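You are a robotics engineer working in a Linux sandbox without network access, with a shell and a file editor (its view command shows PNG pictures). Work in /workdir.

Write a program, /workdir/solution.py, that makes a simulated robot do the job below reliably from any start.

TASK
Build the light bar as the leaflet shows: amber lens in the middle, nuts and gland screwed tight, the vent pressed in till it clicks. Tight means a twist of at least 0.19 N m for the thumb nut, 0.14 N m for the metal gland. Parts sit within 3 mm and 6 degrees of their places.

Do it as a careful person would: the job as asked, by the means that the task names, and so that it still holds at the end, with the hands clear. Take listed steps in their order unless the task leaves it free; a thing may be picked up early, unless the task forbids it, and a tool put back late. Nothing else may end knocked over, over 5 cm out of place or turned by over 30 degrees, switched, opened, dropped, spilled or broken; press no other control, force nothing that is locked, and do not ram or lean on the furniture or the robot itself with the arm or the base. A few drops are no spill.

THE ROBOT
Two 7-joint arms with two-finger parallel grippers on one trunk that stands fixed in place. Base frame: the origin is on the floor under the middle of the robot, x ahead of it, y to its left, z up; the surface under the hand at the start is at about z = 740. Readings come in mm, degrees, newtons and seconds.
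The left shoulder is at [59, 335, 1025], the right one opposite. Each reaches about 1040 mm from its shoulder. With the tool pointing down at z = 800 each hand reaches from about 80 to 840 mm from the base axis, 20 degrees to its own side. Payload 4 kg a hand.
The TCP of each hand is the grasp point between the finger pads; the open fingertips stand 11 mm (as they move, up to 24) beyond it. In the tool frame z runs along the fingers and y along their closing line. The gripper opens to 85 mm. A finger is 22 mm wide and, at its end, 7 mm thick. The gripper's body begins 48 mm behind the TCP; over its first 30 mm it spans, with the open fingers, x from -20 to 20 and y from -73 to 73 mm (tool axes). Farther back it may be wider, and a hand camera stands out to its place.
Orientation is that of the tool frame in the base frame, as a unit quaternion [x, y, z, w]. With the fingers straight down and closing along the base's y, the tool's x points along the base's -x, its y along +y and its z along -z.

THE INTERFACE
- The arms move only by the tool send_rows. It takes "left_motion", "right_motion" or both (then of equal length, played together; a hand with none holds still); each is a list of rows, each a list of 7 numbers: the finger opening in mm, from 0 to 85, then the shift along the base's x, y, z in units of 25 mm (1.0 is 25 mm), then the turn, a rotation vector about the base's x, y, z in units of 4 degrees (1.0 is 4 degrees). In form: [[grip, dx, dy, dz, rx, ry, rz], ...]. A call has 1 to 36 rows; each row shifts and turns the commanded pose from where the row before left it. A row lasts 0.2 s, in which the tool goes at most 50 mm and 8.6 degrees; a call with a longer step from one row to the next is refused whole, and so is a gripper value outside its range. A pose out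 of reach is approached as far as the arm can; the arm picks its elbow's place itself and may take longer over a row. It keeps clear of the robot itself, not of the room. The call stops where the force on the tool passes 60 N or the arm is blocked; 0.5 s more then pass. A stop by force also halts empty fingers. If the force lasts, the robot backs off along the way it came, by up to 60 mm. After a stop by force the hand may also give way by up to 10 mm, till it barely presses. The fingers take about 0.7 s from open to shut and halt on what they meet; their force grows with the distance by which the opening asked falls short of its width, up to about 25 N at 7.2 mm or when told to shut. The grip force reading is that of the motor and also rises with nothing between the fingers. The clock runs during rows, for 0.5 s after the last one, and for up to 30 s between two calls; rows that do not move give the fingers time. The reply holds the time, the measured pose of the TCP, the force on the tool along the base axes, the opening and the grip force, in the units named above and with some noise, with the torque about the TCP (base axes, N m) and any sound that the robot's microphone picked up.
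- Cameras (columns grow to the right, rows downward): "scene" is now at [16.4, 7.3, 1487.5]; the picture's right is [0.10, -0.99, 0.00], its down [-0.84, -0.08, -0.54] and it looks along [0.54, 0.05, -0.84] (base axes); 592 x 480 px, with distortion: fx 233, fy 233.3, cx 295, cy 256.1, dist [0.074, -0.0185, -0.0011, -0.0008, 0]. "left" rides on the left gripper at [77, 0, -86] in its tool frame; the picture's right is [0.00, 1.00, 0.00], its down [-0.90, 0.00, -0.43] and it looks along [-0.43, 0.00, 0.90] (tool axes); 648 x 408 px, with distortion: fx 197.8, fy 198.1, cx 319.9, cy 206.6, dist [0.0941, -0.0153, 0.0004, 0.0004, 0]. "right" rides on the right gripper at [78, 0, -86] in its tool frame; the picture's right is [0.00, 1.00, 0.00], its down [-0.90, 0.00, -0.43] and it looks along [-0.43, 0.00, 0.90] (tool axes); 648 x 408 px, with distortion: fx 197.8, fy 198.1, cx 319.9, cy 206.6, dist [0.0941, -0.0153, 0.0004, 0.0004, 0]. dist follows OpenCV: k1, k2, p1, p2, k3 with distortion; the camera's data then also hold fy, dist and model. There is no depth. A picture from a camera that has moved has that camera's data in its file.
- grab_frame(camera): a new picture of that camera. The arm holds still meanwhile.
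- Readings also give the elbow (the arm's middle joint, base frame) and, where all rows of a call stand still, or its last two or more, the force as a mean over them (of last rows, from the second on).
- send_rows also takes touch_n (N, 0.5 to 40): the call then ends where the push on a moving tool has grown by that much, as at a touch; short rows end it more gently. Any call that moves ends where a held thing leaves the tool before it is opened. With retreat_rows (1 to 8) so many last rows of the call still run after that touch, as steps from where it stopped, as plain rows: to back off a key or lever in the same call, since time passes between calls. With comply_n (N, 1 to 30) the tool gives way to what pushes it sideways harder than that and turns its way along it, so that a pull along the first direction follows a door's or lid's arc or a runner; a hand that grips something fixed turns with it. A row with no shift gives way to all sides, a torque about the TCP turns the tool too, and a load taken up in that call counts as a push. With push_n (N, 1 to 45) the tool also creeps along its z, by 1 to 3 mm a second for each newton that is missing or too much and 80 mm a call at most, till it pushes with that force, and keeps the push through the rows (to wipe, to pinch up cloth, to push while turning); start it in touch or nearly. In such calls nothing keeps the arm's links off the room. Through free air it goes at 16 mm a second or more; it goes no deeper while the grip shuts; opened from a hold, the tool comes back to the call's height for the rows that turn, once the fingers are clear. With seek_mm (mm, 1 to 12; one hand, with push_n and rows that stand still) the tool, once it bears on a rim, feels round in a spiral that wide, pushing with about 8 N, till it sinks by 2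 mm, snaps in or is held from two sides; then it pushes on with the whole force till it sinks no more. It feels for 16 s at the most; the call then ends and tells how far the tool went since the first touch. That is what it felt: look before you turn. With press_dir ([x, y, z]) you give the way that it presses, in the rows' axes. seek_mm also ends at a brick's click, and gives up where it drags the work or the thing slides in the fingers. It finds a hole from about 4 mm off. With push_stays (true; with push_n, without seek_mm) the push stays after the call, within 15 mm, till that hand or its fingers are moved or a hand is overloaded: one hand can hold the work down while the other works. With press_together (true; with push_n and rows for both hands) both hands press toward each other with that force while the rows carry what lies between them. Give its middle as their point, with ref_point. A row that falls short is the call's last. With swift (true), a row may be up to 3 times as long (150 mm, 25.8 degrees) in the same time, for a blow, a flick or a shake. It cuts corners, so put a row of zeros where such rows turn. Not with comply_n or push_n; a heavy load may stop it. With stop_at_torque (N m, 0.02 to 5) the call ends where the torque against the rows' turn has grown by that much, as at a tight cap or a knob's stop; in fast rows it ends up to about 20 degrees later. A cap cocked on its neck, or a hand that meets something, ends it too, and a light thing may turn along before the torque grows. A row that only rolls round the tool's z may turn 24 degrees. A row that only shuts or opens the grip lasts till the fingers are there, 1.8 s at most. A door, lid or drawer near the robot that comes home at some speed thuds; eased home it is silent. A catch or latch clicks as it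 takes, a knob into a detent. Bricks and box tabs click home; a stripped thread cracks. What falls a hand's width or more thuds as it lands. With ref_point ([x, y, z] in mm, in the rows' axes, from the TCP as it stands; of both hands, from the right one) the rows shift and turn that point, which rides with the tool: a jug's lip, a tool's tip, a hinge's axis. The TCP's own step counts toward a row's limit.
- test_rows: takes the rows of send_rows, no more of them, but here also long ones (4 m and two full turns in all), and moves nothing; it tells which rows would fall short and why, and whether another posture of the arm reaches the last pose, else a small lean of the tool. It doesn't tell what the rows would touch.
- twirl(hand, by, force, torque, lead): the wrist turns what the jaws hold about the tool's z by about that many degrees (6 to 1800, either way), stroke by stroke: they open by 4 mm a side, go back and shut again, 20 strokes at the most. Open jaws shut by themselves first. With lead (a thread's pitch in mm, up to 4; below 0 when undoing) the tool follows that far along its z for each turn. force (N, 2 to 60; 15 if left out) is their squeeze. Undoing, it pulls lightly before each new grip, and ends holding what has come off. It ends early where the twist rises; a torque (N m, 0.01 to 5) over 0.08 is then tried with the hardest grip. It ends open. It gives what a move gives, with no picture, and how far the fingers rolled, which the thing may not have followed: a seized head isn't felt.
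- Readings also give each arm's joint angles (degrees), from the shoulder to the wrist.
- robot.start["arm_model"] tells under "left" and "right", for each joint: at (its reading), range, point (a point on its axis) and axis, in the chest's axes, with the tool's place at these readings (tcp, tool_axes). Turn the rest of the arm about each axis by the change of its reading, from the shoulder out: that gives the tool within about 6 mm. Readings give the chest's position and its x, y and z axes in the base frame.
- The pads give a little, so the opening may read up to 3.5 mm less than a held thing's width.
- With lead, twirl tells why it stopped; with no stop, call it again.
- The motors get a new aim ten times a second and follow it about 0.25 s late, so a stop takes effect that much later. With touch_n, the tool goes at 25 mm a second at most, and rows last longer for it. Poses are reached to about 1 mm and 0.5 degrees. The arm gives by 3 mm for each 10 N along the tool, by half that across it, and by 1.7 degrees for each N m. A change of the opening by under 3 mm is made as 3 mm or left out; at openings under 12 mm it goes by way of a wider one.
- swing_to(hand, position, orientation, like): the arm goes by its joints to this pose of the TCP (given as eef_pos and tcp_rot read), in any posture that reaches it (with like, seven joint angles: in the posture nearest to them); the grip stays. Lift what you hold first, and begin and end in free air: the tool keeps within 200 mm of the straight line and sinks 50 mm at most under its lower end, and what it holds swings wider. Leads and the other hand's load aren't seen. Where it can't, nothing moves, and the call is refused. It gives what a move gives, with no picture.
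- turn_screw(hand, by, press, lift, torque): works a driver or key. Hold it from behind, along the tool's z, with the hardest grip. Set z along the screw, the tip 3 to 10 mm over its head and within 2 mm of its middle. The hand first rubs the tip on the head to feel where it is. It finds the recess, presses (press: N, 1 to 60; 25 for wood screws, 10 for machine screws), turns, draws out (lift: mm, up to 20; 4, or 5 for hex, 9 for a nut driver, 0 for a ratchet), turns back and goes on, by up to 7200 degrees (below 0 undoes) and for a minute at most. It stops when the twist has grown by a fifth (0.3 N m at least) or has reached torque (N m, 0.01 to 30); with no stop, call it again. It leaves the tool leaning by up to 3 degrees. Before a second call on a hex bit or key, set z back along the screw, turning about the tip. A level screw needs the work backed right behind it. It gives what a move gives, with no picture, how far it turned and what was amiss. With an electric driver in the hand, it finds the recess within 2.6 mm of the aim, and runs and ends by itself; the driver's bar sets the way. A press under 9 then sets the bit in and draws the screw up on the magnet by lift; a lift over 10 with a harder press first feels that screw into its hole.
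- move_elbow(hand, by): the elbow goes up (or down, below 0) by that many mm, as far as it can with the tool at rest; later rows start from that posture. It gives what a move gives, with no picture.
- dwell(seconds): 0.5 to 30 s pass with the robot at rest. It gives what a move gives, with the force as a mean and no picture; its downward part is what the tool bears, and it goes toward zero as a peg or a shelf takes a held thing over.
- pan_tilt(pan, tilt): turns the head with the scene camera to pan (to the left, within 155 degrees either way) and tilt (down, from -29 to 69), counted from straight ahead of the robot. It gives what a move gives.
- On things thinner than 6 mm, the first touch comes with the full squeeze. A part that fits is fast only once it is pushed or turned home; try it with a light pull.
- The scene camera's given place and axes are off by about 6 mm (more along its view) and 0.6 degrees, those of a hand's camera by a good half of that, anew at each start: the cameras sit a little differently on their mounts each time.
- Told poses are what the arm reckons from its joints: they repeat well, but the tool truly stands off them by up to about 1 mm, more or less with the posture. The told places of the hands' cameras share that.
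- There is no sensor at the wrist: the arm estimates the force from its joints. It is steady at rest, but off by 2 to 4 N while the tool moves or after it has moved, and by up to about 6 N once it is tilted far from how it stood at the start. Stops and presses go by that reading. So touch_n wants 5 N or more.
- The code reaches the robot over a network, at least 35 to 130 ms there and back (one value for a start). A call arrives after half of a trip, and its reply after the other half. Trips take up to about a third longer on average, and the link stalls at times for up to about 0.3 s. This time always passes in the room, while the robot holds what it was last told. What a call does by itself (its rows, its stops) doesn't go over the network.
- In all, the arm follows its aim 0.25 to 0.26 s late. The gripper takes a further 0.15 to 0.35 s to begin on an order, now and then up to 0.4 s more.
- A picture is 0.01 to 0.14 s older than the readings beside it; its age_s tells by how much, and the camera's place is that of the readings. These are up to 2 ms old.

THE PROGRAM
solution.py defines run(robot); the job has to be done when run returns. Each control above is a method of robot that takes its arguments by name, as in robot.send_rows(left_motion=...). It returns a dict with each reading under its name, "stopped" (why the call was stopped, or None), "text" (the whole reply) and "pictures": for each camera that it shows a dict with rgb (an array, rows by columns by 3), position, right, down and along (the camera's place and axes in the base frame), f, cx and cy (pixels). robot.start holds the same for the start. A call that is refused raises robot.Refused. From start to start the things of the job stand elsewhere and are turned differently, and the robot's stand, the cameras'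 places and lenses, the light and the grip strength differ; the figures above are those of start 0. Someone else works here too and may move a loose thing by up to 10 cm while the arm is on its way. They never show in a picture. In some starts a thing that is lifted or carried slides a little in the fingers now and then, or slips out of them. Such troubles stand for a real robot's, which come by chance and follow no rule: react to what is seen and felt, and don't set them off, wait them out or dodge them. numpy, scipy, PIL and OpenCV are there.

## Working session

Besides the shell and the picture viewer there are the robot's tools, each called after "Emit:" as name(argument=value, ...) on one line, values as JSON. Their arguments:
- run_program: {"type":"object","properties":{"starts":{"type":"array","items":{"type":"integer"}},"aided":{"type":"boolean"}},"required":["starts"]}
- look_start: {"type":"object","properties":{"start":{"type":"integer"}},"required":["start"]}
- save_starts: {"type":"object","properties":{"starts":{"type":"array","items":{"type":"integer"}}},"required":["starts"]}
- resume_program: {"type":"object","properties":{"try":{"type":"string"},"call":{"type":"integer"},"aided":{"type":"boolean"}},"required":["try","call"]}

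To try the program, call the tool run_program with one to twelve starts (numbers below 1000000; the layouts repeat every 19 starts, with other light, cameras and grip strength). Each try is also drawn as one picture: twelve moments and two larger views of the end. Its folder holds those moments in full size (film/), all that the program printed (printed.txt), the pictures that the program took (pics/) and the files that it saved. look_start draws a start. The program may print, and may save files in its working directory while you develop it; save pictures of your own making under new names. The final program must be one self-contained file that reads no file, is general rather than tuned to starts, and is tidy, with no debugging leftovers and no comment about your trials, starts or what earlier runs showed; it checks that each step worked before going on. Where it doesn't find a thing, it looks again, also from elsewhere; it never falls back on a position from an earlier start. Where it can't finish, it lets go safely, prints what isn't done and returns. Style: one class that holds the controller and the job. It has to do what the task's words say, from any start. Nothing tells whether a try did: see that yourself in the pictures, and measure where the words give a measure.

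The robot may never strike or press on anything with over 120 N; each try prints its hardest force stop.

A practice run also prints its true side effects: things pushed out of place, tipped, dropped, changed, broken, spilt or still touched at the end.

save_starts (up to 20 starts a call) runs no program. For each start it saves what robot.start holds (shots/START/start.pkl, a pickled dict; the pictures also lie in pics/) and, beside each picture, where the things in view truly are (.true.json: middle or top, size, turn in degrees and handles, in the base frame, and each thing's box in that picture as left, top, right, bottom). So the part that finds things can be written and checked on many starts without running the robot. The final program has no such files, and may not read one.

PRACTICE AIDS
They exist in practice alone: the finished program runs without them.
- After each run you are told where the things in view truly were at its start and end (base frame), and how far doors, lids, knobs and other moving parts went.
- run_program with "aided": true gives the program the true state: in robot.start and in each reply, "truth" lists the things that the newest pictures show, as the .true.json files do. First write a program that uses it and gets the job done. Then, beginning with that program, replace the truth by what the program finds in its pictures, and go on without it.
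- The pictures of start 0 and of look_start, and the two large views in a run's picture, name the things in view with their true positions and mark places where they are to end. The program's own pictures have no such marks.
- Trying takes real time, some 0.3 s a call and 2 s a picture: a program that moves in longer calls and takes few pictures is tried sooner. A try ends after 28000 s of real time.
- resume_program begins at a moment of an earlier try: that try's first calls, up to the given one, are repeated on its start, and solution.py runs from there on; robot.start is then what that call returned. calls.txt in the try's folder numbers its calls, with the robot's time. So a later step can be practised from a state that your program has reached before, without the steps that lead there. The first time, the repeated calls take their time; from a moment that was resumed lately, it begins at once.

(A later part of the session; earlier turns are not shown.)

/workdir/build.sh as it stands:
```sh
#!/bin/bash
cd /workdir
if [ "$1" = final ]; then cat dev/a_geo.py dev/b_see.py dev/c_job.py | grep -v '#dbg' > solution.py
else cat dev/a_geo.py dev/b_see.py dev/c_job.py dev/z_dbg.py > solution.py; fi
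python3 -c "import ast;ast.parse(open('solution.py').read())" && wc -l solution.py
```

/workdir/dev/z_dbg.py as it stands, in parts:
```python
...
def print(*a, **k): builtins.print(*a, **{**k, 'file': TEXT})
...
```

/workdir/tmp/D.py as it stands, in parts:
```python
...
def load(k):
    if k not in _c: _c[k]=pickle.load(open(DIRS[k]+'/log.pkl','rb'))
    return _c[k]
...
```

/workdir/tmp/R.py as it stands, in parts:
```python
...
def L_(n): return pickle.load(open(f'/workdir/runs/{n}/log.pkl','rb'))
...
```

```bash
cd /workdir && head -90 runs/042_start73/dev.txt | cut -c1-260; grep -h "calibrate left\|calibrate right" runs/042_*/dev.txt | cut -c1-220 | sed 's/.*calibrate \(left\|right\)/\1/'
```

```text
   [0 survey]   [1 inspect]   inspect right gasket [446. -56. 752.] ['gasket'] [('gasket', 443.9, -51.6, 749.0, 89.7, 0.98)]
   no: left [ 411. -121.  914.] 65 ort: row 3, 4 (row 3: joint 1 at its end (1 is at the shoulder); short by 155.0 mm and 15.0 degrees; another posture of the arm reaches the last pose)
   no: left [367. -58. 914.] 5 short: row 3, 4 (row 3: joint 1 at its end (1 is at the shoulder); short by 93.0 mm and 1.0 degrees; another posture of the arm reaches the last pose)
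   no: left [521. -59. 914.] 175 ort: row 5, 6 (row 5: joint 1 at its end (1 is at the shoulder); short by 102.0 mm and 30.0 degrees; another posture of the arm reaches the last pose)
   no: left [390.   3. 914.] -45 short: row 3, 4 (row 3: joint 1 at its end (1 is at the shoulder); short by 31.0 mm and 3.0 degrees; another posture of the arm reaches the last pose)
   no: left [ 411. -121.  944.] 65 ort: row 3, 4 (row 3: joint 1 at its end (1 is at the shoulder); short by 153.0 mm and 15.0 degrees; another posture of the arm reaches the last pose)
   no: left [367. -58. 944.] 5 short: row 3, 4 (row 3: joint 1 at its end (1 is at the shoulder); short by 90.0 mm and 1.0 degrees; another posture of the arm reaches the last pose)
   no: left [521. -59. 944.] 175 ort: row 5, 6 (row 5: joint 1 at its end (1 is at the shoulder); short by 104.0 mm and 31.0 degrees; another posture of the arm reaches the last pose)
   no: left [390.   3. 944.] -45 short: row 3, 4 (row 3: joint 1 at its end (1 is at the shoulder); short by 28.0 mm and 3.0 degrees; another posture of the arm reaches the last pose)
   no: left [426. -91. 823.] 65 ort: row 3, 4 (row 3: joint 1 at its end (1 is at the shoulder); short by 191.0 mm and 20.0 degrees; another posture of the arm reaches the last pose)
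   no: left [401. -55. 823.] 5 hort: row 3, 4 (row 3: joint 1 at its end (1 is at the shoulder); short by 119.0 mm and 4.0 degrees; another posture of the arm reaches the last pose)
   no: left [414. -21. 823.] -45 ll short: row 4 (row 4: joint 1 at its end (1 is at the shoulder); short by 36.0 mm and 0.0 degrees; another posture of the arm reaches the last pose)
   no: left [426. -91. 853.] 65 ort: row 3, 4 (row 3: joint 1 at its end (1 is at the shoulder); short by 191.0 mm and 20.0 degrees; another posture of the arm reaches the last pose)
   no: left [401. -55. 853.] 5 hort: row 3, 4 (row 3: joint 1 at its end (1 is at the shoulder); short by 119.0 mm and 4.0 degrees; another posture of the arm reaches the last pose)
   [2 calibrate]   unflip left [175.3, -64.8, 91.6, 115.3, 86.4, 69.5, -67.8]
   unflipped [ 380.5  540.2 1000.4] [95.5, -22.8, 113.7, 101.9, 22.0, 70.0, 12.1]
   no: left [352. -68. 862.] 10 short: row 3, 4 (row 3: joint 1 at its end (1 is at the shoulder); short by 98.0 mm and 2.0 degrees; another posture of the arm reaches the last pose)
   no: left [ 412. -139.  862.] 70 ort: row 3, 4 (row 3: joint 1 at its end (1 is at the shoulder); short by 132.0 mm and 13.0 degrees; another posture of the arm reaches the last pose)
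   no: left [384.  20. 862.] -50 short: row 3, 4 (row 3: joint 1 at its end (1 is at the shoulder); short by 59.0 mm and 5.0 degrees; another posture of the arm reaches the last pose)
   no: left [460.  40. 862.] -100 hort: row 3, 4 (row 3: joint 1 at its end (1 is at the shoulder); short by 54.0 mm and 10.0 degrees; another posture of the arm reaches the last pose)
   no: left [352. -68. 892.] 10 short: row 3, 4 (row 3: joint 1 at its end (1 is at the shoulder); short by 95.0 mm and 2.0 degrees; another posture of the arm reaches the last pose)
   no: left [ 412. -139.  892.] 70 ort: row 3, 4 (row 3: joint 1 at its end (1 is at the shoulder); short by 131.0 mm and 13.0 degrees; another posture of the arm reaches the last pose)
   no: left [384.  20. 892.] -50 short: row 3, 4 (row 3: joint 1 at its end (1 is at the shoulder); short by 56.0 mm and 6.0 degrees; another posture of the arm reaches the last pose)
   no: left [460.  40. 892.] -100 hort: row 3, 4 (row 3: joint 1 at its end (1 is at the shoulder); short by 54.0 mm and 10.0 degrees; another posture of the arm reaches the last pose)
   no: left [390.   3. 844.] -45 short: row 3, 4 (row 3: joint 1 at its end (1 is at the shoulder); short by 37.0 mm and 3.0 degrees; another posture of the arm reaches the last pose)
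   no: left [370. -71. 844.] 15 hort: row 3, 4 (row 3: joint 1 at its end (1 is at the shoulder); short by 113.0 mm and 2.0 degrees; another posture of the arm reaches the last pose)
   no: left [464.  23. 844.] -105 short: row 3, 4 (row 3: joint 1 at its end (1 is at the shoulder); short by 13.0 mm and 3.0 degrees; another posture of the arm reaches the last pose)
   no: left [ 411. -121.  844.] 65 ort: row 3, 4 (row 3: joint 1 at its end (1 is at the shoulder); short by 160.0 mm and 15.0 degrees; another posture of the arm reaches the last pose)
   no: left [514. -19. 844.] -155 hort: row 4, 5 (row 4: joint 1 at its end (1 is at the shoulder); short by 61.0 mm and 16.0 degrees; another posture of the arm reaches the last pose)
   no: left [390.   3. 874.] -45 short: row 3, 4 (row 3: joint 1 at its end (1 is at the shoulder); short by 36.0 mm and 3.0 degrees; another posture of the arm reaches the last pose)
   no: left [370. -71. 874.] 15 hort: row 3, 4 (row 3: joint 1 at its end (1 is at the shoulder); short by 112.0 mm and 2.0 degrees; another posture of the arm reaches the last pose)
   no: left [464.  23. 874.] -105 short: row 3, 4 (row 3: joint 1 at its end (1 is at the shoulder); short by 13.0 mm and 3.0 degrees; another posture of the arm reaches the last pose)
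   no: left [ 411. -121.  874.] 65 ort: row 3, 4 (row 3: joint 1 at its end (1 is at the shoulder); short by 160.0 mm and 15.0 degrees; another posture of the arm reaches the last pose)
   no: left [514. -19. 874.] -155 hort: row 4, 5 (row 4: joint 1 at its end (1 is at the shoulder); short by 61.0 mm and 16.0 degrees; another posture of the arm reaches the last pose)
   [3 calibrate]   unflip left [175.3, -45.1, 105.6, 115.8, 76.6, 47.6, -64.7]
   unflipped [380.1 539.8 999.9] [95.4, -22.8, 113.5, 102.0, 22.2, 69.9, 12.0]
   no: left [460.  40. 862.] -100 hort: row 3, 4 (row 3: joint 1 at its end (1 is at the shoulder); short by 54.0 mm and 10.0 degrees; another posture of the arm reaches the last pose)
   no: left [373.   8. 862.] -40 short: row 3, 4 (row 3: joint 1 at its end (1 is at the shoulder); short by 63.0 mm and 4.0 degrees; another posture of the arm reaches the last pose)
   no: left [532. -20. 862.] -160 hort: row 4, 5 (row 4: joint 1 at its end (1 is at the shoulder); short by 98.0 mm and 27.0 degrees; another posture of the arm reaches the last pose)
   no: left [352. -68. 862.] 10 short: row 3, 4 (row 3: joint 1 at its end (1 is at the shoulder); short by 97.0 mm and 2.0 degrees; another posture of the arm reaches the last pose)
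   no: left [460.  40. 892.] -100 hort: row 3, 4 (row 3: joint 1 at its end (1 is at the shoulder); short by 53.0 mm and 10.0 degrees; another posture of the arm reaches the last pose)
   no: left [373.   8. 892.] -40 short: row 3, 4 (row 3: joint 1 at its end (1 is at the shoulder); short by 61.0 mm and 4.0 degrees; another posture of the arm reaches the last pose)
   no: left [532. -20. 892.] -160 hort: row 4, 5 (row 4: joint 1 at its end (1 is at the shoulder); short by 96.0 mm and 26.0 degrees; another posture of the arm reaches the last pose)
   no: left [352. -68. 892.] 10 short: row 3, 4 (row 3: joint 1 at its end (1 is at the shoulder); short by 95.0 mm and 2.0 degrees; another posture of the arm reaches the last pose)
   no: left [483. -34. 823.] -155 short: row 4, 5 (row 4: joint 1 at its end (1 is at the shoulder); short by 34.0 mm and 9.0 degrees; another posture of the arm reaches the last pose)
   [4 calibrate]   unflip left [172.0, -55.2, 118.2, 103.7, 48.4, 40.6, 23.2]
   unflipped [380.4 540.  999.8] [95.7, -22.9, 113.6, 102.0, 22.4, 70.1, 11.4]
   no: left [514. -19. 914.] -155 hort: row 4, 5 (row 4: joint 1 at its end (1 is at the shoulder); short by 63.0 mm and 17.0 degrees; another posture of the arm reaches the last pose)
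   no: left [451.  25. 914.] -95  short: row 3, 4 (row 3: joint 1 at its end (1 is at the shoulder); short by 9.0 mm and 2.0 degrees; another posture of the arm reaches the last pose)
   no: left [390.   3. 914.] -45 short: row 3, 4 (row 3: joint 1 at its end (1 is at the shoulder); short by 30.0 mm and 3.0 degrees; another posture of the arm reaches the last pose)
   no: left [ 450. -128.  914.] 95 ort: row 3, 4 (row 3: joint 1 at its end (1 is at the shoulder); short by 164.0 mm and 22.0 degrees; another posture of the arm reaches the last pose)
   no: left [514. -19. 944.] -155 hort: row 4, 5 (row 4: joint 1 at its end (1 is at the shoulder); short by 64.0 mm and 18.0 degrees; another posture of the arm reaches the last pose)
   no: left [451.  25. 944.] -95  short: row 3, 4 (row 3: joint 1 at its end (1 is at the shoulder); short by 9.0 mm and 2.0 degrees; another posture of the arm reaches the last pose)
   no: left [390.   3. 944.] -45 short: row 3, 4 (row 3: joint 1 at its end (1 is at the shoulder); short by 28.0 mm and 2.0 degrees; another posture of the arm reaches the last pose)
   no: left [ 450. -128.  944.] 95 ort: row 3, 4 (row 3: joint 1 at its end (1 is at the shoulder); short by 162.0 mm and 22.0 degrees; another posture of the arm reaches the last pose)
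Setback: the views of the left camera do not agree
   [5 survey]   [6 survey]   unflip left [149.0, -33.0, 136.1, 94.2, 38.0, 39.9, -27.9]
   unflipped [ 380.1  539.9 1000.2] [97.1, -21.2, 117.3, 101.9, 19.8, 69.2, 14.5]
   [7 survey]   [8 survey]   [9 inspect]   inspect right gasket [446. -62. 752.] ['gasket'] [('gasket', 443.7, -51.8, 749.0, 89.6, 1.0)]
   no: left [ 411. -121.  914.] 65 ort: row 3, 4 (row 3: joint 1 at its end (1 is at the shoulder); short by 155.0 mm and 15.0 degrees; another posture of the arm reaches the last pose)
   no: left [367. -58. 914.] 5 short: row 3, 4 (row 3: joint 1 at its end (1 is at the shoulder); short by 95.0 mm and 1.0 degrees; another posture of the arm reaches the last pose)
   no: left [520. -59. 914.] 175 ort: row 5, 6 (row 5: joint 1 at its end (1 is at the shoulder); short by 102.0 mm and 30.0 degrees; another posture of the arm reaches the last pose)
   no: left [389.   3. 914.] -45 short: row 3, 4 (row 3: joint 1 at its end (1 is at the shoulder); short by 33.0 mm and 3.0 degrees; another posture of the arm reaches the last pose)
   no: left [ 411. -121.  944.] 65 ort: row 3, 4 (row 3: joint 1 at its end (1 is at the shoulder); short by 153.0 mm and 15.0 degrees; another posture of the arm reaches the last pose)
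   no: left [367. -58. 944.] 5 short: row 3, 4 (row 3: joint 1 at its end (1 is at the shoulder); short by 91.0 mm and 1.0 degrees; another posture of the arm reaches the last pose)
   no: left [520. -59. 944.] 175 ort: row 5, 6 (row 5: joint 1 at its end (1 is at the shoulder); short by 103.0 mm and 31.0 degrees; another posture of the arm reaches the last pose)
   no: left [389.   3. 944.] -45 short: row 3, 4 (row 3: joint 1 at its end (1 is at the shoulder); short by 30.0 mm and 3.0 degrees; another posture of the arm reaches the last pose)
   no: left [425. -91. 823.] 65 ort: row 3, 4 (row 3: joint 1 at its end (1 is at the shoulder); short by 191.0 mm and 20.0 degrees; another posture of the arm reaches the last pose)
   no: left [401. -55. 823.] 5 hort: row 3, 4 (row 3: joint 1 at its end (1 is at the shoulder); short by 120.0 mm and 4.0 degrees; another posture of the arm reaches the last pose)
   no: left [413. -21. 823.] -45 ll short: row 4 (row 4: joint 1 at its end (1 is at the shoulder); short by 46.0 mm and 0.0 degrees; another posture of the arm reaches the last pose)
   no: left [425. -91. 853.] 65 ort: row 3, 4 (row 3: joint 1 at its end (1 is at the shoulder); short by 191.0 mm and 20.0 degrees; another posture of the arm reaches the last pose)
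   no: left [401. -55. 853.] 5 hort: row 3, 4 (row 3: joint 1 at its end (1 is at the shoulder); short by 120.0 mm and 4.0 degrees; another posture of the arm reaches the last pose)
   no: left [413. -21. 853.] -45 ll short: row 4 (row 4: joint 1 at its end (1 is at the shoulder); short by 13.0 mm and 0.0 degrees; another posture of the arm reaches the last pose)
   no: left [352. -68. 862.] 10 short: row 3, 4 (row 3: joint 1 at its end (1 is at the shoulder); short by 99.0 mm and 2.0 degrees; another posture of the arm reaches the last pose)
   no: left [ 412. -139.  862.] 70 ort: row 3, 4 (row 3: joint 1 at its end (1 is at the shoulder); short by 131.0 mm and 13.0 degrees; another posture of the arm reaches the last pose)
   no: left [384.  20. 862.] -50 short: row 3, 4 (row 3: joint 1 at its end (1 is at the shoulder); short by 58.0 mm and 6.0 degrees; another posture of the arm reaches the last pose)
   no: left [460.  40. 862.] -100 hort: row 3, 4 (row 3: joint 1 at its end (1 is at the shoulder); short by 55.0 mm and 10.0 degrees; another posture of the arm reaches the last pose)
   no: left [352. -68. 892.] 10 short: row 3, 4 (row 3: joint 1 at its end (1 is at the shoulder); short by 97.0 mm and 2.0 degrees; another posture of the arm reaches the last pose)
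   no: left [ 412. -139.  892.] 70 ort: row 3, 4 (row 3: joint 1 at its end (1 is at the shoulder); short by 129.0 mm and 13.0 degrees; another posture of the arm reaches the last pose)
   no: left [384.  20. 892.] -50 short: row 3, 4 (row 3: joint 1 at its end (1 is at the shoulder); short by 58.0 mm and 5.0 degrees; another posture of the arm reaches the last pose)
   no: left [460.  40. 892.] -100 hort: row 3, 4 (row 3: joint 1 at its end (1 is at the shoulder); short by 55.0 mm and 10.0 degrees; another posture of the arm reaches the last pose)
   no: left [389.   3. 844.] -45 short: row 3, 4 (row 3: joint 1 at its end (1 is at the shoulder); short by 38.0 mm and 3.0 degrees; another posture of the arm reaches the last pose)
   no: left [369. -72. 844.] 15 hort: row 3, 4 (row 3: joint 1 at its end (1 is at the shoulder); short by 113.0 mm and 2.0 degrees; another posture of the arm reaches the last pose)
   no: left [464.  23. 844.] -105 short: row 3, 4 (row 3: joint 1 at its end (1 is at the shoulder); short by 14.0 mm and 3.0 degrees; another posture of the arm reaches the last pose)
   no: left [ 411. -121.  844.] 65 ort: row 3, 4 (row 3: joint 1 at its end (1 is at the shoulder); short by 160.0 mm and 15.0 degrees; another posture of the arm reaches the last pose)
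   no: left [514. -19. 844.] -155 hort: row 4, 5 (row 4: joint 1 at its end (1 is at the shoulder); short by 61.0 mm and 16.0 degrees; another posture of the arm reaches the last pose)
   no: left [389.   3. 874.] -45 short: row 3, 4 (row 3: joint 1 at its end (1 is at the shoulder); short by 38.0 mm and 3.0 degrees; another posture of the arm reaches the last pose)
   no: left [369. -72. 874.] 15 hort: row 3, 4 (row 3: joint 1 at its end (1 is at the shoulder); short by 113.0 mm and 3.0 degrees; another posture of the arm reaches the last pose)
   no: left [464.  23. 874.] -105 short: row 3, 4 (row 3: joint 1 at its end (1 is at the shoulder); short by 13.0 mm and 3.0 degrees; another posture of the arm reaches the last pose)
   no: left [ 411. -121.  874.] 65 ort: row 3, 4 (row 3: joint 1 at its end (1 is at the shoulder); short by 160.0 mm and 15.0 degrees; another posture of the arm reaches the last pose)
left [ -2.42   1.43  -3.17   0.09   0.22   0.04 411.74 -28.97 751.63  96.03  -0
right [  0.84   1.24  -0.96  -0.07   0.13   0.22 411.19 -28.59 751.5   
left [  2.05  -0.14   3.91  -0.32  -0.29  -0.12 457.06   9.   751.92  85.81  -0
right [  1.45   2.1   -1.75  -0.08   0.03   0.2  457.16   8.89 752.06  
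left [  3.39  -0.66   1.6    0.01  -0.12   0.02 438.5  -46.56 752.    90.44  -0
right [  2.01  -2.11  -1.37  -0.06   0.12  -0.19 438.34 -47.55 751.62  
left [ -0.64  -1.42  -5.15  -0.07   0.03  -0.07 388.49  53.91 752.02  87.27  -0
right [  1.9    0.83   5.69  -0.53   0.19   0.01 388.64  53.52 751.77  
left [ -3.87  -5.11   4.61   0.31   0.16   0.08 449.33  22.86 751.8   89.35  -0
right [  4.     1.08  -4.34  -0.3    0.25  -0.33 449.73  22.76 751.57  
left [  5.57   0.04   4.79   0.23  -0.2   -0.11 431.49 -98.26 751.71  88.84   0
right [ -1.42   2.64  10.83  -0.17   0.04  -0.07 430.77 -98.72 751.91  
left [  0.11  -0.56   5.8    0.08   0.11   0.11 445.22 -50.16 752.14  9
right [ -1.87  -1.14  -3.19  -0.07   0.06  -0.33 445.04 -49.75 751.86  
left [ -1.24  -0.34  -1.84  -0.16   0.21   0.1  411.21 -28.87 751.55  96.    -0
right [ -0.25   4.86  -3.45   0.19   0.1    0.05 410.87 -29.61 751.58  
left [  0.38   2.06  -2.63  -0.18  -0.01  -0.01 457.28   9.4  752.65  85.98   0
right [  0.6   -2.44  -4.35  -0.08   0.08  -0.26 457.51   9.43 751.95  
left [  0.92  -0.46  -2.36  -0.1    0.05  -0.14 437.32 -46.18 751.02  90.35  -0
right [  1.72  -0.6   -1.03  -0.07  -0.2   -0.29 437.9  -46.86 751.56  
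left [  0.43   4.03   0.95   0.31   0.05  -0.58 388.44  53.02 752.75  87.31  -0
right [ -0.8   -0.12   3.47  -0.49  -0.55  -0.08 388.36  53.36 751.8   
left [ -3.66   0.91  -4.93  -0.18   0.34  -0.04 430.85 -97.53 751.26  88.74  -0
right [ -3.33   3.08   0.9    0.34   0.05   0.91 432.02 -98.75 754.14  
```

```bash
cd /workdir && for d in runs/039_* runs/042_*; do echo -n "$d: "; grep -c "unflip " $d/dev.txt | tr '\n' ' '; grep -c "do not agree" $d/dev.txt | tr '\n' ' '; grep -m1 "inspect.*gasket" $d/dev.txt | cut -c1-200 | sed 's/.*inspect//'; done
```

```text
runs/039_start1: 0 0  right gasket [396. -68. 752.] ['gasket'] [('gasket', 387.9, -67.3, 753.2, 93.4, 0.99)]
runs/039_start10: 1 0  right gasket [482. -20. 752.] ['gasket'] [('gasket', 483.1, -25.1, 758.0, 89.4, 1.0)]
runs/039_start12: 0 0  left gasket [402.  48. 752.] ['gasket'] [('gasket', 400.8, 47.9, 753.8, 89.8, 0.98)]
runs/039_start14: 0 0  right gasket [488. -56. 752.] ['gasket'] [('gasket', 486.5, -49.6, 750.1, 84.0, 0.99)]
runs/039_start17: 0 0  left gasket [479.  39. 752.] ['gasket'] [('gasket', 479.0, 38.1, 748.3, 93.4, 0.98)]
runs/039_start18: 0 0  right gasket [477. -61. 752.] ['gasket'] [('gasket', 477.2, -65.5, 747.7, 95.5, 1.0)]
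runs/039_start2: 1 0  right gasket [ 430. -130.  752.] ['gasket'] [('gasket', 423.3, -138.5, 750.2, 87.9, 1.0)]
runs/039_start3: 1 0  right gasket [ 494. -160.  752.] ['gasket'] [('gasket', 493.1, -163.8, 750.0, 92.9, 1.0)]
runs/039_start5: 0 0  right gasket [493.  -5. 752.] ['gasket'] [('gasket', 492.4, -1.2, 753.2, 85.7, 1.0)]
runs/039_start6: 1 0  right gasket [501. -85. 752.] ['gasket'] [('gasket', 506.6, -92.0, 747.3, 92.6, 1.0)]
runs/039_start8: 1 0  right gasket [486.  -8. 752.] ['gasket'] [('gasket', 484.3, -9.0, 752.6, 89.8, 1.0)]
runs/039_start9: 1 0  left gasket [464.  91. 752.] ['gasket'] [('gasket', 464.2, 89.5, 750.1, 92.6, 0.99)]
runs/042_start57: 1 0  right gasket [414. -28. 752.] ['gasket'] [('gasket', 412.4, -26.8, 750.1, 96.3, 0.98)]
runs/042_start61: 2 0  left gasket [460.   8. 752.] ['gasket'] [('gasket', 458.7, 9.5, 755.7, 85.8, 0.99)]
runs/042_start64: 0 0  right gasket [438. -44. 752.] ['gasket'] [('gasket', 436.4, -45.4, 750.7, 90.1, 0.99)]
runs/042_start68: 0 0  left gasket [390.  54. 752.] ['gasket'] [('gasket', 386.4, 53.3, 747.0, 87.2, 1.0)]
runs/042_start70: 0 0  left gasket [442.  20. 752.] ['gasket'] [('gasket', 444.2, 19.9, 757.4, 89.4, 0.98)]
runs/042_start72: 0 0  right gasket [430. -96. 752.] ['gasket'] [('gasket', 435.8, -100.2, 762.0, 88.7, 0.98)]
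runs/042_start73: 16 5  right gasket [446. -56. 752.] ['gasket'] [('gasket', 443.9, -51.6, 749.0, 89.7, 0.98)]
runs/042_start76: 0 0  right gasket [414. -28. 752.] ['gasket'] [('gasket', 414.5, -29.2, 747.1, 96.0, 0.96)]
runs/042_start80: 0 0  left gasket [462.  12. 752.] ['gasket'] [('gasket', 459.6, 9.7, 749.9, 86.0, 0.97)]
runs/042_start83: 0 0  right gasket [438. -42. 752.] ['gasket'] [('gasket', 437.6, -46.8, 750.6, 90.1, 1.0)]
runs/042_start87: 0 0  left gasket [392.  52. 752.] ['gasket'] [('gasket', 391.3, 52.9, 752.8, 86.8, 0.99)]
runs/042_start91: 1 0  right gasket [433. -94. 752.] ['gasket'] [('gasket', 434.1, -101.4, 753.8, 89.2, 1.0)]
```

```bash
cd /workdir && cat tmp/R.py; cat > tmp/rest.py <<'E'
import pickle,glob,sys
import numpy as np
sys.path.insert(0,'tmp')
from R import *
for d in sorted(glob.glob('runs/039_*')+glob.glob('runs/042_*')):
    L=L_(d.split('/')[1])
    r={}
    for e in L:
        r.setdefault(e['hand']['name'],e['hand']['rest'])
    print(d[5:],r.get('left'),r.get('right'))
E
python3 tmp/rest.py; head -12 runs/042_start73/calls.txt | cut -c1-300; ls runs/042_start73 shots | head -60
```

```text
import pickle,glob,sys,types,numpy as np,cv2
from D import mont
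np.set_printoptions(suppress=True, linewidth=200, precision=2, legacy='1.25')
G=types.ModuleType('G'); exec(''.join(open('/workdir/dev/'+f).read() for f in('a_geo.py','b_see.py','c_job.py')),G.__dict__)
def log(n): return pickle.load(open(glob.glob(f'/workdir/runs/{n}*')[0]+'/log.pkl','rb'))
def hand(e):
    h=G.Item(**e['hand']); h.load=h.load and G.Item(**h.load); return h
def view(e,load=False):
    v=G.Item(**e['view']); v.rgb=v.rgb.astype(np.float32); h=hand(e)
    if not hasattr(v,'tool_pos'):
        v.pos=v.pos-np.array([-.19,-.88,-.56] if h.name=='left' else [-.68,.98,-.13]); v.tool_pos,v.tool_rot=h.pos,h.rot
    v.hidden=v.fingers=G.finger_mask(v,h); G.balance(v,h.table); return v
def L_(n): return pickle.load(open(f'/workdir/runs/{n}/log.pkl','rb'))
def strip(L,idx,mid,half,res,out='/workdir/tmp/a.png',n=8):
    ims=[]
    for i in idx:
        v=view(L[i]); img,valid,p=G.rectify(v,np.array(mid,float),half,res)
        if valid.mean()<.6: continue
        im=np.ascontiguousarray(np.clip(img*valid[...,None],0,255)[::-1,::-1,::-1]).astype(np.uint8)
        cv2.putText(im,f"{i} {L[i]['tag'][:8]} {L[i]['kind']}",(3,12),0,.4,(0,255,0),1); ims.append(im)
    while len(ims)%n: ims.append(0*ims[0])
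    cv2.imwrite(out,np.vstack([np.hstack(ims[j:j+n]) for j in range(0,len(ims),n)]))
039_start1 [-18.0, 13.0, 19.3, 101.1, -4.6, 66.7, 38.4] [-11.2, 13.3, 27.6, 101.1, -6.6, 67.2, 40.8]
039_start10 [-21.8, 12.6, 14.3, 101.2, -3.3, 66.6, 36.8] [-49.6, 14.7, -20.3, 99.6, 5.4, 67.0, 27.7]
039_start12 [-54.1, 14.8, -26.3, 100.1, 7.3, 66.7, 25.5] [-5.3, 14.3, 35.7, 101.4, -9.0, 67.3, 43.5]
039_start14 [-32.7, 13.1, 0.5, 100.5, 0.1, 66.5, 32.9] [-43.2, 13.4, -11.8, 100.5, 2.9, 66.3, 30.3]
039_start17 [-19.8, 13.1, 17.1, 100.6, -4.1, 67.0, 37.8] [-34.3, 13.3, -1.1, 100.3, 0.3, 66.5, 33.1]
039_start18 [-25.5, 13.0, 10.1, 100.7, -2.7, 66.5, 36.5] [-33.1, 13.1, 0.5, 100.3, 0.0, 66.8, 33.2]
039_start2 [-29.8, 13.0, 4.4, 100.4, -1.2, 66.7, 34.7] [-60.5, 16.0, -34.3, 99.7, 9.8, 67.2, 23.2]
039_start3 [-40.8, 13.1, -9.0, 100.5, 2.1, 66.5, 31.0] [-44.8, 13.8, -14.0, 99.9, 3.5, 66.8, 29.5]
039_start5 [-51.8, 14.4, -23.1, 100.0, 6.0, 66.8, 26.9] [-29.6, 13.0, 4.8, 100.7, -1.2, 66.6, 34.9]
039_start6 [-21.2, 13.1, 15.2, 100.5, -3.7, 67.1, 37.4] [-42.7, 13.7, -11.5, 100.1, 2.9, 66.6, 30.3]
039_start8 [-56.6, 15.2, -29.2, 99.8, 8.0, 66.8, 25.2] [-35.3, 13.0, -2.0, 100.3, 0.3, 66.7, 32.9]
039_start9 [-21.6, 12.9, 14.8, 100.6, -3.6, 67.0, 37.5] [-19.9, 12.9, 17.0, 100.8, -4.0, 67.0, 37.8]
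042_start57 [-52.1, 14.4, -23.3, 100.1, 6.1, 66.8, 27.1] [-25.7, 12.7, 9.5, 101.1, -2.1, 66.4, 35.5]
042_start61 [-63.9, 17.2, -39.6, 99.5, 11.7, 67.5, 21.2] [-39.4, 13.4, -7.3, 100.1, 1.7, 66.6, 31.7]
042_start64 [-37.8, 13.2, -5.5, 100.4, 1.4, 66.5, 32.0] [-30.0, 12.8, 4.6, 100.6, -1.3, 66.5, 34.8]
042_start68 [-51.7, 14.5, -22.6, 100.0, 5.7, 66.8, 27.3] [-26.5, 12.8, 8.9, 100.9, -2.4, 66.4, 36.3]
042_start70 [-54.5, 14.8, -26.5, 100.0, 7.3, 66.8, 25.9] [-31.4, 13.1, 2.8, 100.4, -0.8, 66.7, 34.4]
042_start72 [-18.9, 12.9, 18.1, 101.0, -4.2, 66.6, 38.1] [-42.8, 13.5, -11.3, 100.3, 2.6, 66.5, 30.8]
042_start73 [97.4, -21.3, 117.4, 101.9, 20.0, 69.2, 14.5] [-32.4, 12.8, 1.1, 100.5, -0.2, 66.6, 33.4]
042_start76 [-20.3, 13.1, 16.6, 101.0, -4.3, 66.5, 38.1] [-38.7, 13.1, -6.1, 100.6, 1.3, 66.4, 32.1]
042_start80 [-40.1, 13.1, -8.1, 100.5, 1.9, 66.6, 31.2] [-22.5, 12.8, 13.7, 101.0, -3.4, 66.6, 37.0]
042_start83 [-56.0, 15.3, -28.4, 99.9, 7.8, 66.9, 25.3] [-25.2, 12.9, 10.4, 100.8, -2.5, 66.6, 36.4]
042_start87 [-22.8, 12.8, 13.2, 100.9, -3.3, 66.5, 37.1] [-25.4, 13.0, 9.9, 100.7, -2.4, 66.8, 35.8]
042_start91 [-25.0, 13.0, 10.8, 100.6, -2.8, 66.8, 36.7] [-53.0, 14.6, -24.6, 100.0, 6.6, 66.8, 26.3]
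1 5.6 s send_rows
2 11.1 s send_rows
3 11.2 s test_rows
4 14.7 s send_rows
5 14.8 s grab_frame
6 22.9 s send_rows
7 22.9 s test_rows
8 26.9 s send_rows
9 26.9 s grab_frame
10 31.3 s send_rows
11 31.4 s test_rows
12 31.4 s test_rows
runs/042_start73:
calls.txt
dev.txt
film
film.png
log.pkl
pics
printed.txt
solution.py

shots:
0
1
10
11
12
13
14
15
16
17
18
2
3
4
5
6
7
8
9
```

Emit:
save_starts(starts=[73])

```text
shots/73: start.pkl, pics/000_scene.true.json, pics/000_right.true.json, pics/000_left.true.json
```

```bash
cd /workdir && python3 - <<'E'
import pickle,glob
for d in sorted(glob.glob('shots/*'),key=lambda s:int(s.split('/')[1])):
    s=pickle.load(open(d+'/start.pkl','rb'))
    print(d[6:],s['left_eef_pos'],s['left_joint angles'],s['right_eef_pos'],s['right_joint angles'])
s=s['arm_model']
for n in ('left','right'):
    print(n,[ (j['range']) for j in s[n]['joints']] if isinstance(s[n],dict) and 'joints' in s[n] else s[n])
E
grep -n -B6 -A6 "found no way" runs/042_start61/dev.txt | cut -c1-220
```

```text
0 [482.3, 249.9, 1019.5] [-9.9, 20.7, -29.0, 88.9, 10.3, 73.0, 159.5] [521.2, -152.3, 996.3] [-0.3, 32.0, -35.9, 78.6, 18.6, 75.4, 143.8]
1 [446.7, 108.0, 1071.5] [14.3, 20.4, -22.8, 78.5, 7.8, 82.7, 143.2] [566.9, -435.7, 998.8] [21.2, 41.0, 64.7, 75.7, -36.6, 85.1, -139.5]
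2 [486.8, 242.2, 1014.4] [-13.8, 23.3, -37.0, 88.3, 14.4, 73.3, 154.9] [480.3, -253.5, 1041.5] [-33.9, 35.8, -76.9, 85.7, 34.7, 85.8, 137.0]
3 [427.6, 168.9, 1076.5] [-14.7, 19.8, -53.9, 85.3, 16.0, 83.1, 140.4] [522.4, -277.7, 1026.0] [-27.1, 33.2, -57.8, 80.5, 27.9, 81.4, 149.5]
4 [520.6, 364.1, 1021.2] [27.7, 27.0, 50.3, 84.6, -20.9, 78.1, -156.2] [508.8, -190.1, 1047.3] [-12.5, 30.7, -51.0, 76.5, 23.5, 83.8, 142.9]
5 [517.5, 279.3, 1018.8] [-30.5, 35.8, -64.8, 82.6, 32.4, 81.8, 145.4] [437.1, -144.3, 1091.0] [-0.5, 18.6, -38.0, 79.9, 11.4, 85.3, 143.0]
6 [422.2, 181.9, 1088.5] [3.8, 12.4, -23.2, 85.7, 4.9, 83.0, 152.9] [502.2, -209.4, 1054.6] [-17.9, 30.1, -56.0, 78.0, 24.7, 84.5, 143.4]
7 [489.7, 235.8, 1001.5] [-29.6, 39.0, -74.0, 88.6, 37.8, 81.1, 132.9] [429.7, -164.4, 1073.5] [-8.6, 18.1, -44.9, 85.3, 12.7, 81.8, 143.5]
8 [451.1, 301.9, 1057.9] [-45.0, 28.1, -75.6, 89.5, 27.2, 83.5, 148.1] [428.4, -169.7, 1081.4] [-9.9, 17.3, -45.4, 84.8, 12.4, 82.9, 144.3]
9 [447.0, 474.0, 1049.4] [10.9, 16.8, 42.6, 89.8, -11.6, 77.8, -147.1] [538.6, -77.8, 982.5] [13.5, 37.0, -26.8, 70.0, 16.2, 76.6, 140.6]
10 [482.9, 249.2, 1062.9] [-6.2, 18.5, -23.8, 82.7, 7.5, 80.3, 162.2] [482.0, -250.0, 1056.6] [-28.7, 28.4, -63.1, 83.1, 25.3, 83.8, 145.7]
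11 [506.9, 369.7, 997.3] [21.7, 24.3, 39.8, 89.8, -16.1, 72.0, -159.3] [454.1, -72.0, 1029.9] [20.8, 24.5, -19.0, 79.7, 8.0, 77.1, 140.0]
12 [466.8, 279.1, 1033.5] [-37.8, 30.1, -70.8, 90.0, 28.7, 80.4, 144.6] [373.3, -48.1, 1047.5] [34.1, 16.4, -10.6, 87.1, 3.2, 76.7, 135.0]
13 [465.1, 281.7, 1060.5] [-36.1, 25.1, -64.4, 86.5, 22.7, 82.5, 150.8] [431.9, -158.3, 1060.3] [-6.8, 19.0, -43.7, 86.5, 13.2, 79.8, 142.3]
14 [428.7, 166.3, 1075.6] [-7.3, 17.2, -42.4, 85.4, 11.6, 81.9, 144.5] [494.7, -224.9, 986.0] [-21.4, 32.3, -56.0, 89.2, 27.5, 73.3, 141.5]
15 [428.7, 166.2, 1084.0] [-0.6, 15.3, -32.6, 84.2, 8.3, 82.9, 147.9] [481.5, -252.1, 1029.4] [-25.3, 26.2, -54.0, 87.3, 21.4, 77.4, 149.4]
16 [411.6, 203.7, 1083.9] [1.0, 9.9, -22.4, 89.5, 3.8, 81.4, 156.5] [439.1, -135.6, 1049.1] [0.8, 20.4, -37.3, 85.3, 12.4, 78.4, 141.2]
17 [490.7, 234.6, 1051.4] [-2.7, 20.0, -21.6, 82.6, 7.4, 78.7, 160.8] [429.3, -163.6, 1073.0] [-8.2, 18.1, -44.7, 85.4, 12.8, 81.8, 143.4]
18 [516.6, 168.5, 1029.8] [-0.2, 28.3, -32.4, 76.7, 15.0, 79.0, 148.1] [433.1, -154.5, 1087.4] [-5.5, 18.4, -43.0, 81.9, 12.6, 84.5, 142.9]
73 [467.9, 277.7, 1022.4] [136.1, -48.1, 82.1, 94.3, 47.5, 93.0, 125.2] [436.1, -145.8, 1090.6] [-3.6, 19.2, -42.4, 80.2, 12.9, 85.4, 141.7]
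left {'at': [136.15, -48.06, 82.07, 94.3, 47.53, 92.98, 125.19], 'range': [[-175.0, 175.0], [-126.0, 126.0], [-175.0, 175.0], [2.0, 145.0], [-175.0, 175.0], [-117.0, 117.0], [-175.0, 175.0]], 'point': [[60.0, 330.0, -128.4], [63.7, 326.1, 0.0], [181.0, 429.9, 140.6], [290.2, 536.0, 285.9], [406.9, 364.0, 301.5], [468.0, 277.6, 307.0], [467.8, 277.4, 139.6]], 'axis': [[0.0, 0.0, -1.0], [0.6928, -0.7212, 0.0], [0.5364, 0.5153, 0.6684], [0.573, 0.3591, -0.7367], [0.5776, -0.8146, 0.0522], [0.8158, 0.5784, -0.0001], [0.0, -0.0002, -1.0]], 'slides': [False, False, False, False, False, False, False], 'tcp': [467.8, 277.4, -2.5], 'tool_axes': [[-1.0, -0.0026, 0.0], [-0.0026, 1.0, -0.0002], [0.0, -0.0002, -1.0]]}
right {'at': [-3.58, 19.22, -42.44, 80.2, 12.87, 85.44, 141.73], 'range': [[-175.0, 175.0], [-126.0, 126.0], [-175.0, 175.0], [2.0, 145.0], [-175.0, 175.0], [-117.0, 117.0], [-175.0, 175.0]], 'point': [[60.0, -330.0, -128.4], [59.7, -335.4, 0.0], [128.4, -346.0, 198.6], [193.8, -345.4, 398.7], [353.2, -211.8, 383.7], [436.0, -146.3, 375.4], [436.0, -146.0, 207.9]], 'axis': [[0.0, 0.0, 1.0], [0.0624, 0.9981, 0.0], [-0.3286, 0.0205, -0.9442], [-0.5899, 0.7763, 0.2222], [-0.7827, -0.6174, 0.0787], [-0.6193, 0.7852, 0.0001], [-0.0006, -0.0006, 1.0]], 'slides': [False, False, False, False, False, False, False], 'tcp': [436.0, -145.9, 65.9], 'tool_axes': [[-1.0, 0.0, -0.0006], [0.0, 1.0, 0.0006], [0.0006, 0.0006, -1.0]]}
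186-   grasp right 136 z [ 0.36 -0.35 -0.87] True 22.2
187-   took lying gland err [ 0.2  0.7 -0.1] width 29.3
188-   [137 take:held]   [138 set_aside]   no: right [ 464. -312.  766.] 90  row 2, 3, 4, 5 (row 2: joint 4 at its end (1 is at the shoulder); short by 1.0 mm and 22.0 degrees; another posture of the arm reaches the last
189-   aside [ 440. -272.  740.] 300.0 -60
190-   set down at [ 0.2  0.1 -3.8]
191-   unflip right [28.6, 68.4, -39.1, 113.5, -103.0, -95.9, -5.6]
192:Setback: it found no way there; nothing moved
193-   unflip right [-84.4, 46.7, -95.6, 99.3, -133.5, -87.1, 103.8]
194-   unflipped [ 380.5 -540.3  999.9] [-40.7, 13.5, -8.8, 100.2, 2.0, 66.6, 31.5]
195-   [139 inspect]   inspect right gland [ 440. -272.  740.] ['gland'] [('gland', 439.9, -270.9, 740.1, 0.0, 1.0)]
196-   grasp right 15 z [ 0.  0. -1.] True 1.3
197-   [140 take:hover]   hover [-0.3  0.  -0. ] 0.0 1.0
198-   took gland err [-0.3  0.1  0. ] width 23.7
```

```bash
cd /workdir && cp -r dev dev_042 && cat tmp/ed.py && ./build.sh final && awk 'length>120{print FNR": "length}' solution.py | wc -l && awk 'length>120{print FNR": "$0}' solution.py; python3 --version
```

```text
def edit(path, pairs):
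    s=open(path).read()
    for a,b in pairs:
        assert s.count(a)==1,(s.count(a),a)
        s=s.replace(a,b)
    open(path,'w').write(s)
def between(path,a,b):
    s=open(path).read(); i=s.index(a); return s[i:s.index(b,i)] if b else s[i:]
A,B,C='/workdir/dev/a_geo.py','/workdir/dev/b_see.py','/workdir/dev/c_job.py'
1114 solution.py
39
92:              [(11, half + 12, tip - 33), (13, half + 31, tip - 46), (13, half + 31, tip - 56), (20, half + 2, tip - 42)],
96:     bodies = [np.array([(a * x, side * y, z) for x, y, z in link for a in (1, -1)]) for link in links for side in (1, -1)]
101:     """A round edge. tint weighs the colours so that they rise outward; wall is 1 where a wall hangs from its outside."""
222:                 white=white, pale=grey & (light > -.03), dim=grey & (light < -.25), metal=grey & ~dark, blue=blue > .55, warm=warm,
223:                 yellow=warm & lemon & (blue < -.6), amber=warm & ~lemon & (blue < -.9), red=(blue < -.3) & (green < -.1))
229:     base=Item(size=(345.6, 85.2, 23.5), period=360, share=.55, looks={(4, 50): [('metal', .75, 1)], (-24, -8): [('metal', 0, .4)]},
237:     driver=Item(size=(35.6, 26.6, 22.), period=180, share=.7, looks={(5, 20): [('white', .45, 1)], (-3, 5): [('blue', .15, 1)]},
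239:     module=Item(size=(38.1, 38.1, 9.2), period=180, share=.7, looks={(2, 20): [('white', .45, .88), ('warm', .025, .25)]},
243:              looks={(2, 20): [('grey', .72, 1), ('busy', .55, 1), ('white', 0, .48), ('warm', 0, .04), ('blue', 0, .02)]},
245:     flood=Item(size=(38., 38., 14.3), period=0, share=.7, looks={(3, 20): [('pale', .85, 1), ('busy', 0, .2)], (-12, -4): [('white', 0, .3)]},
247:     amber=Item(size=(38., 38., 14.3), period=0, share=.7, looks={(2, 20): [('amber', .22, 1), ('warm', .4, 1), ('grey', 0, .15)]},
249:     nut=Item(size=(24., 24., 18.8), period=0, share=.62, looks={(2, 12): [('dim', .85, 1)], (5, 12): [('busy', 0, .3)], (-12, -4): [('dim', 0, .35)]},
251:     vent=Item(size=(18., 18., 20.), period=0, share=.8, looks={(2, 9): [('yellow', .6, 1)]}, edges=[ring(9., 20., -WARM, wall=1)]),
259:                        looks={(9, 22): [('grey', .6, 1), ('busy', .6, 1), ('dim', 0, .36), ('warm', 0, .06), ('blue', 0, .04)],
266:                          looks={(1, 4): [('dim', .55, 1)], (5, 12): [('grey', .7, 1), ('busy', .5, 1)], (-12, -5): [('grey', 0, .3)]},
268:     'lying vent': Item(size=(28., 18., 9.), period=360, share=.68, tilt=90, then='vent', looks={(7, 14): [('yellow', .6, 1)]},
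273: HEADS = {'cup': 19.4, 'tipped cup': 18.5, 'nut': 13.2, 'lying nut': 12., 'upturned nut': 5.6, 'vent': 13.7, 'lying vent': 9.,
276: LYING = ([(-1.3, -5.5, -3, 7, 12), (.65, -9.5, -6.5, 7, 12), (.65, -2, 2, 7, 12), (.5, 10, 14, 0, 7), (-.5, -15, -11, 0, 12)],
366:             rays = head - view.pos + np.vstack([ring(*each, None).points for each in rings]) @ (rz(yaw) @ spin([0, spec.tilt, 0])).T
368:             cv2.fillConvexPoly(drawing, cv2.convexHull(np.int32((flat[:, 1::-1] / .6 + 50) * 16)), shade, cv2.LINE_AA, 4)
410:     things = [(measure_gland if find.kind == 'gland' else measure_fallen if find.kind in FALLEN else measure)(view, find)
427:     gripped = contours(load.view, load, face, 0).conj() * (beyond(Item(kind=load.kind, pos=np.zeros(3), yaw=0.), face) < 2)
438: # A thread's pitch, the twist that it is tightened with, the stroke that there is room for, and how many strokes run free.
439: THREADS = dict(nut=Item(pitch=1., twist=.28, stroke=70., free=23), gland=Item(pitch=1.5, twist=.22, stroke=120., free=7))
445: NUDGES = [(0, 0), (-1.3, 0), (1.3, 0), (0, 1.3), (0, -1.3), (-2.6, 0), (2.6, 0), *itertools.product((-1.5, 1.5), repeat=2)]
484:     pitch = np.arccos((length ** 2 + FOREARM ** 2 - UPPER_ARM ** 2) / (2 * FOREARM * length)) - np.arcsin(arm[2] / length)
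505:     A fallen part that is taken with the tool leaning toward its top is held as the pose that it is to be put down in."""
516:         tips, foot = UP * HEADS[thing.kind] + level[:, 2] * min(depth, 9), UP * HEADS[thing.kind] - pose[:, 2] * HEADS[kind]
522:     return Item(hand=hand, pos=thing.pos + tips - rot[:, 2] * tip_reach(width), rot=rot, load=load, opening=min(85, width + 14))
603:             stopped = self.read(self.robot.send_rows(**{hand.name + '_motion': rows[first:first + 36]}, **guards))['stopped']
678:         """A picture from straight above a spot, or None if that is out of reach; it also renews the map of the table."""
724:         finds = [find for kind in KINDS if part_of(kind) == part and KINDS[kind].looks for find in scan(view, kind, level, half)]
768:         """Follows up the places where a part was seen, and looks over the table from place after place, till it is measured."""
808:         found = fit(view, spec.edges[:1], base.pos + base.rot @ step.at, base.rot, (2, 2, 0, 0, 0, 3 * bool(spec.period)), (2, 1.5))
820:                 fits.append(fit(view, KINDS['gasket'].edges, start.pos, rz(start.yaw), (20, 20, 10, 1, 1, 10), (14, 7, 3, 1.5)))
855:         yaws = thing.yaw + np.arange(0, 360, 15 if not spec.period else 90 if thing.kind in ('driver', 'module') else 180)
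877:         """A free spot and a yaw from where the held thing can be taken for what comes next; else those that it came from."""
890:                                 + 50 * (gap(self.long['base'].pos + self.long['base'].rot @ step.at, other.shoulder) > 710)
1031:             reply = self.read(self.robot.twirl(hand=hand.name, by=thread.stroke, force=30, torque=thread.twist, lead=thread.pitch))
Python 3.13.15
```

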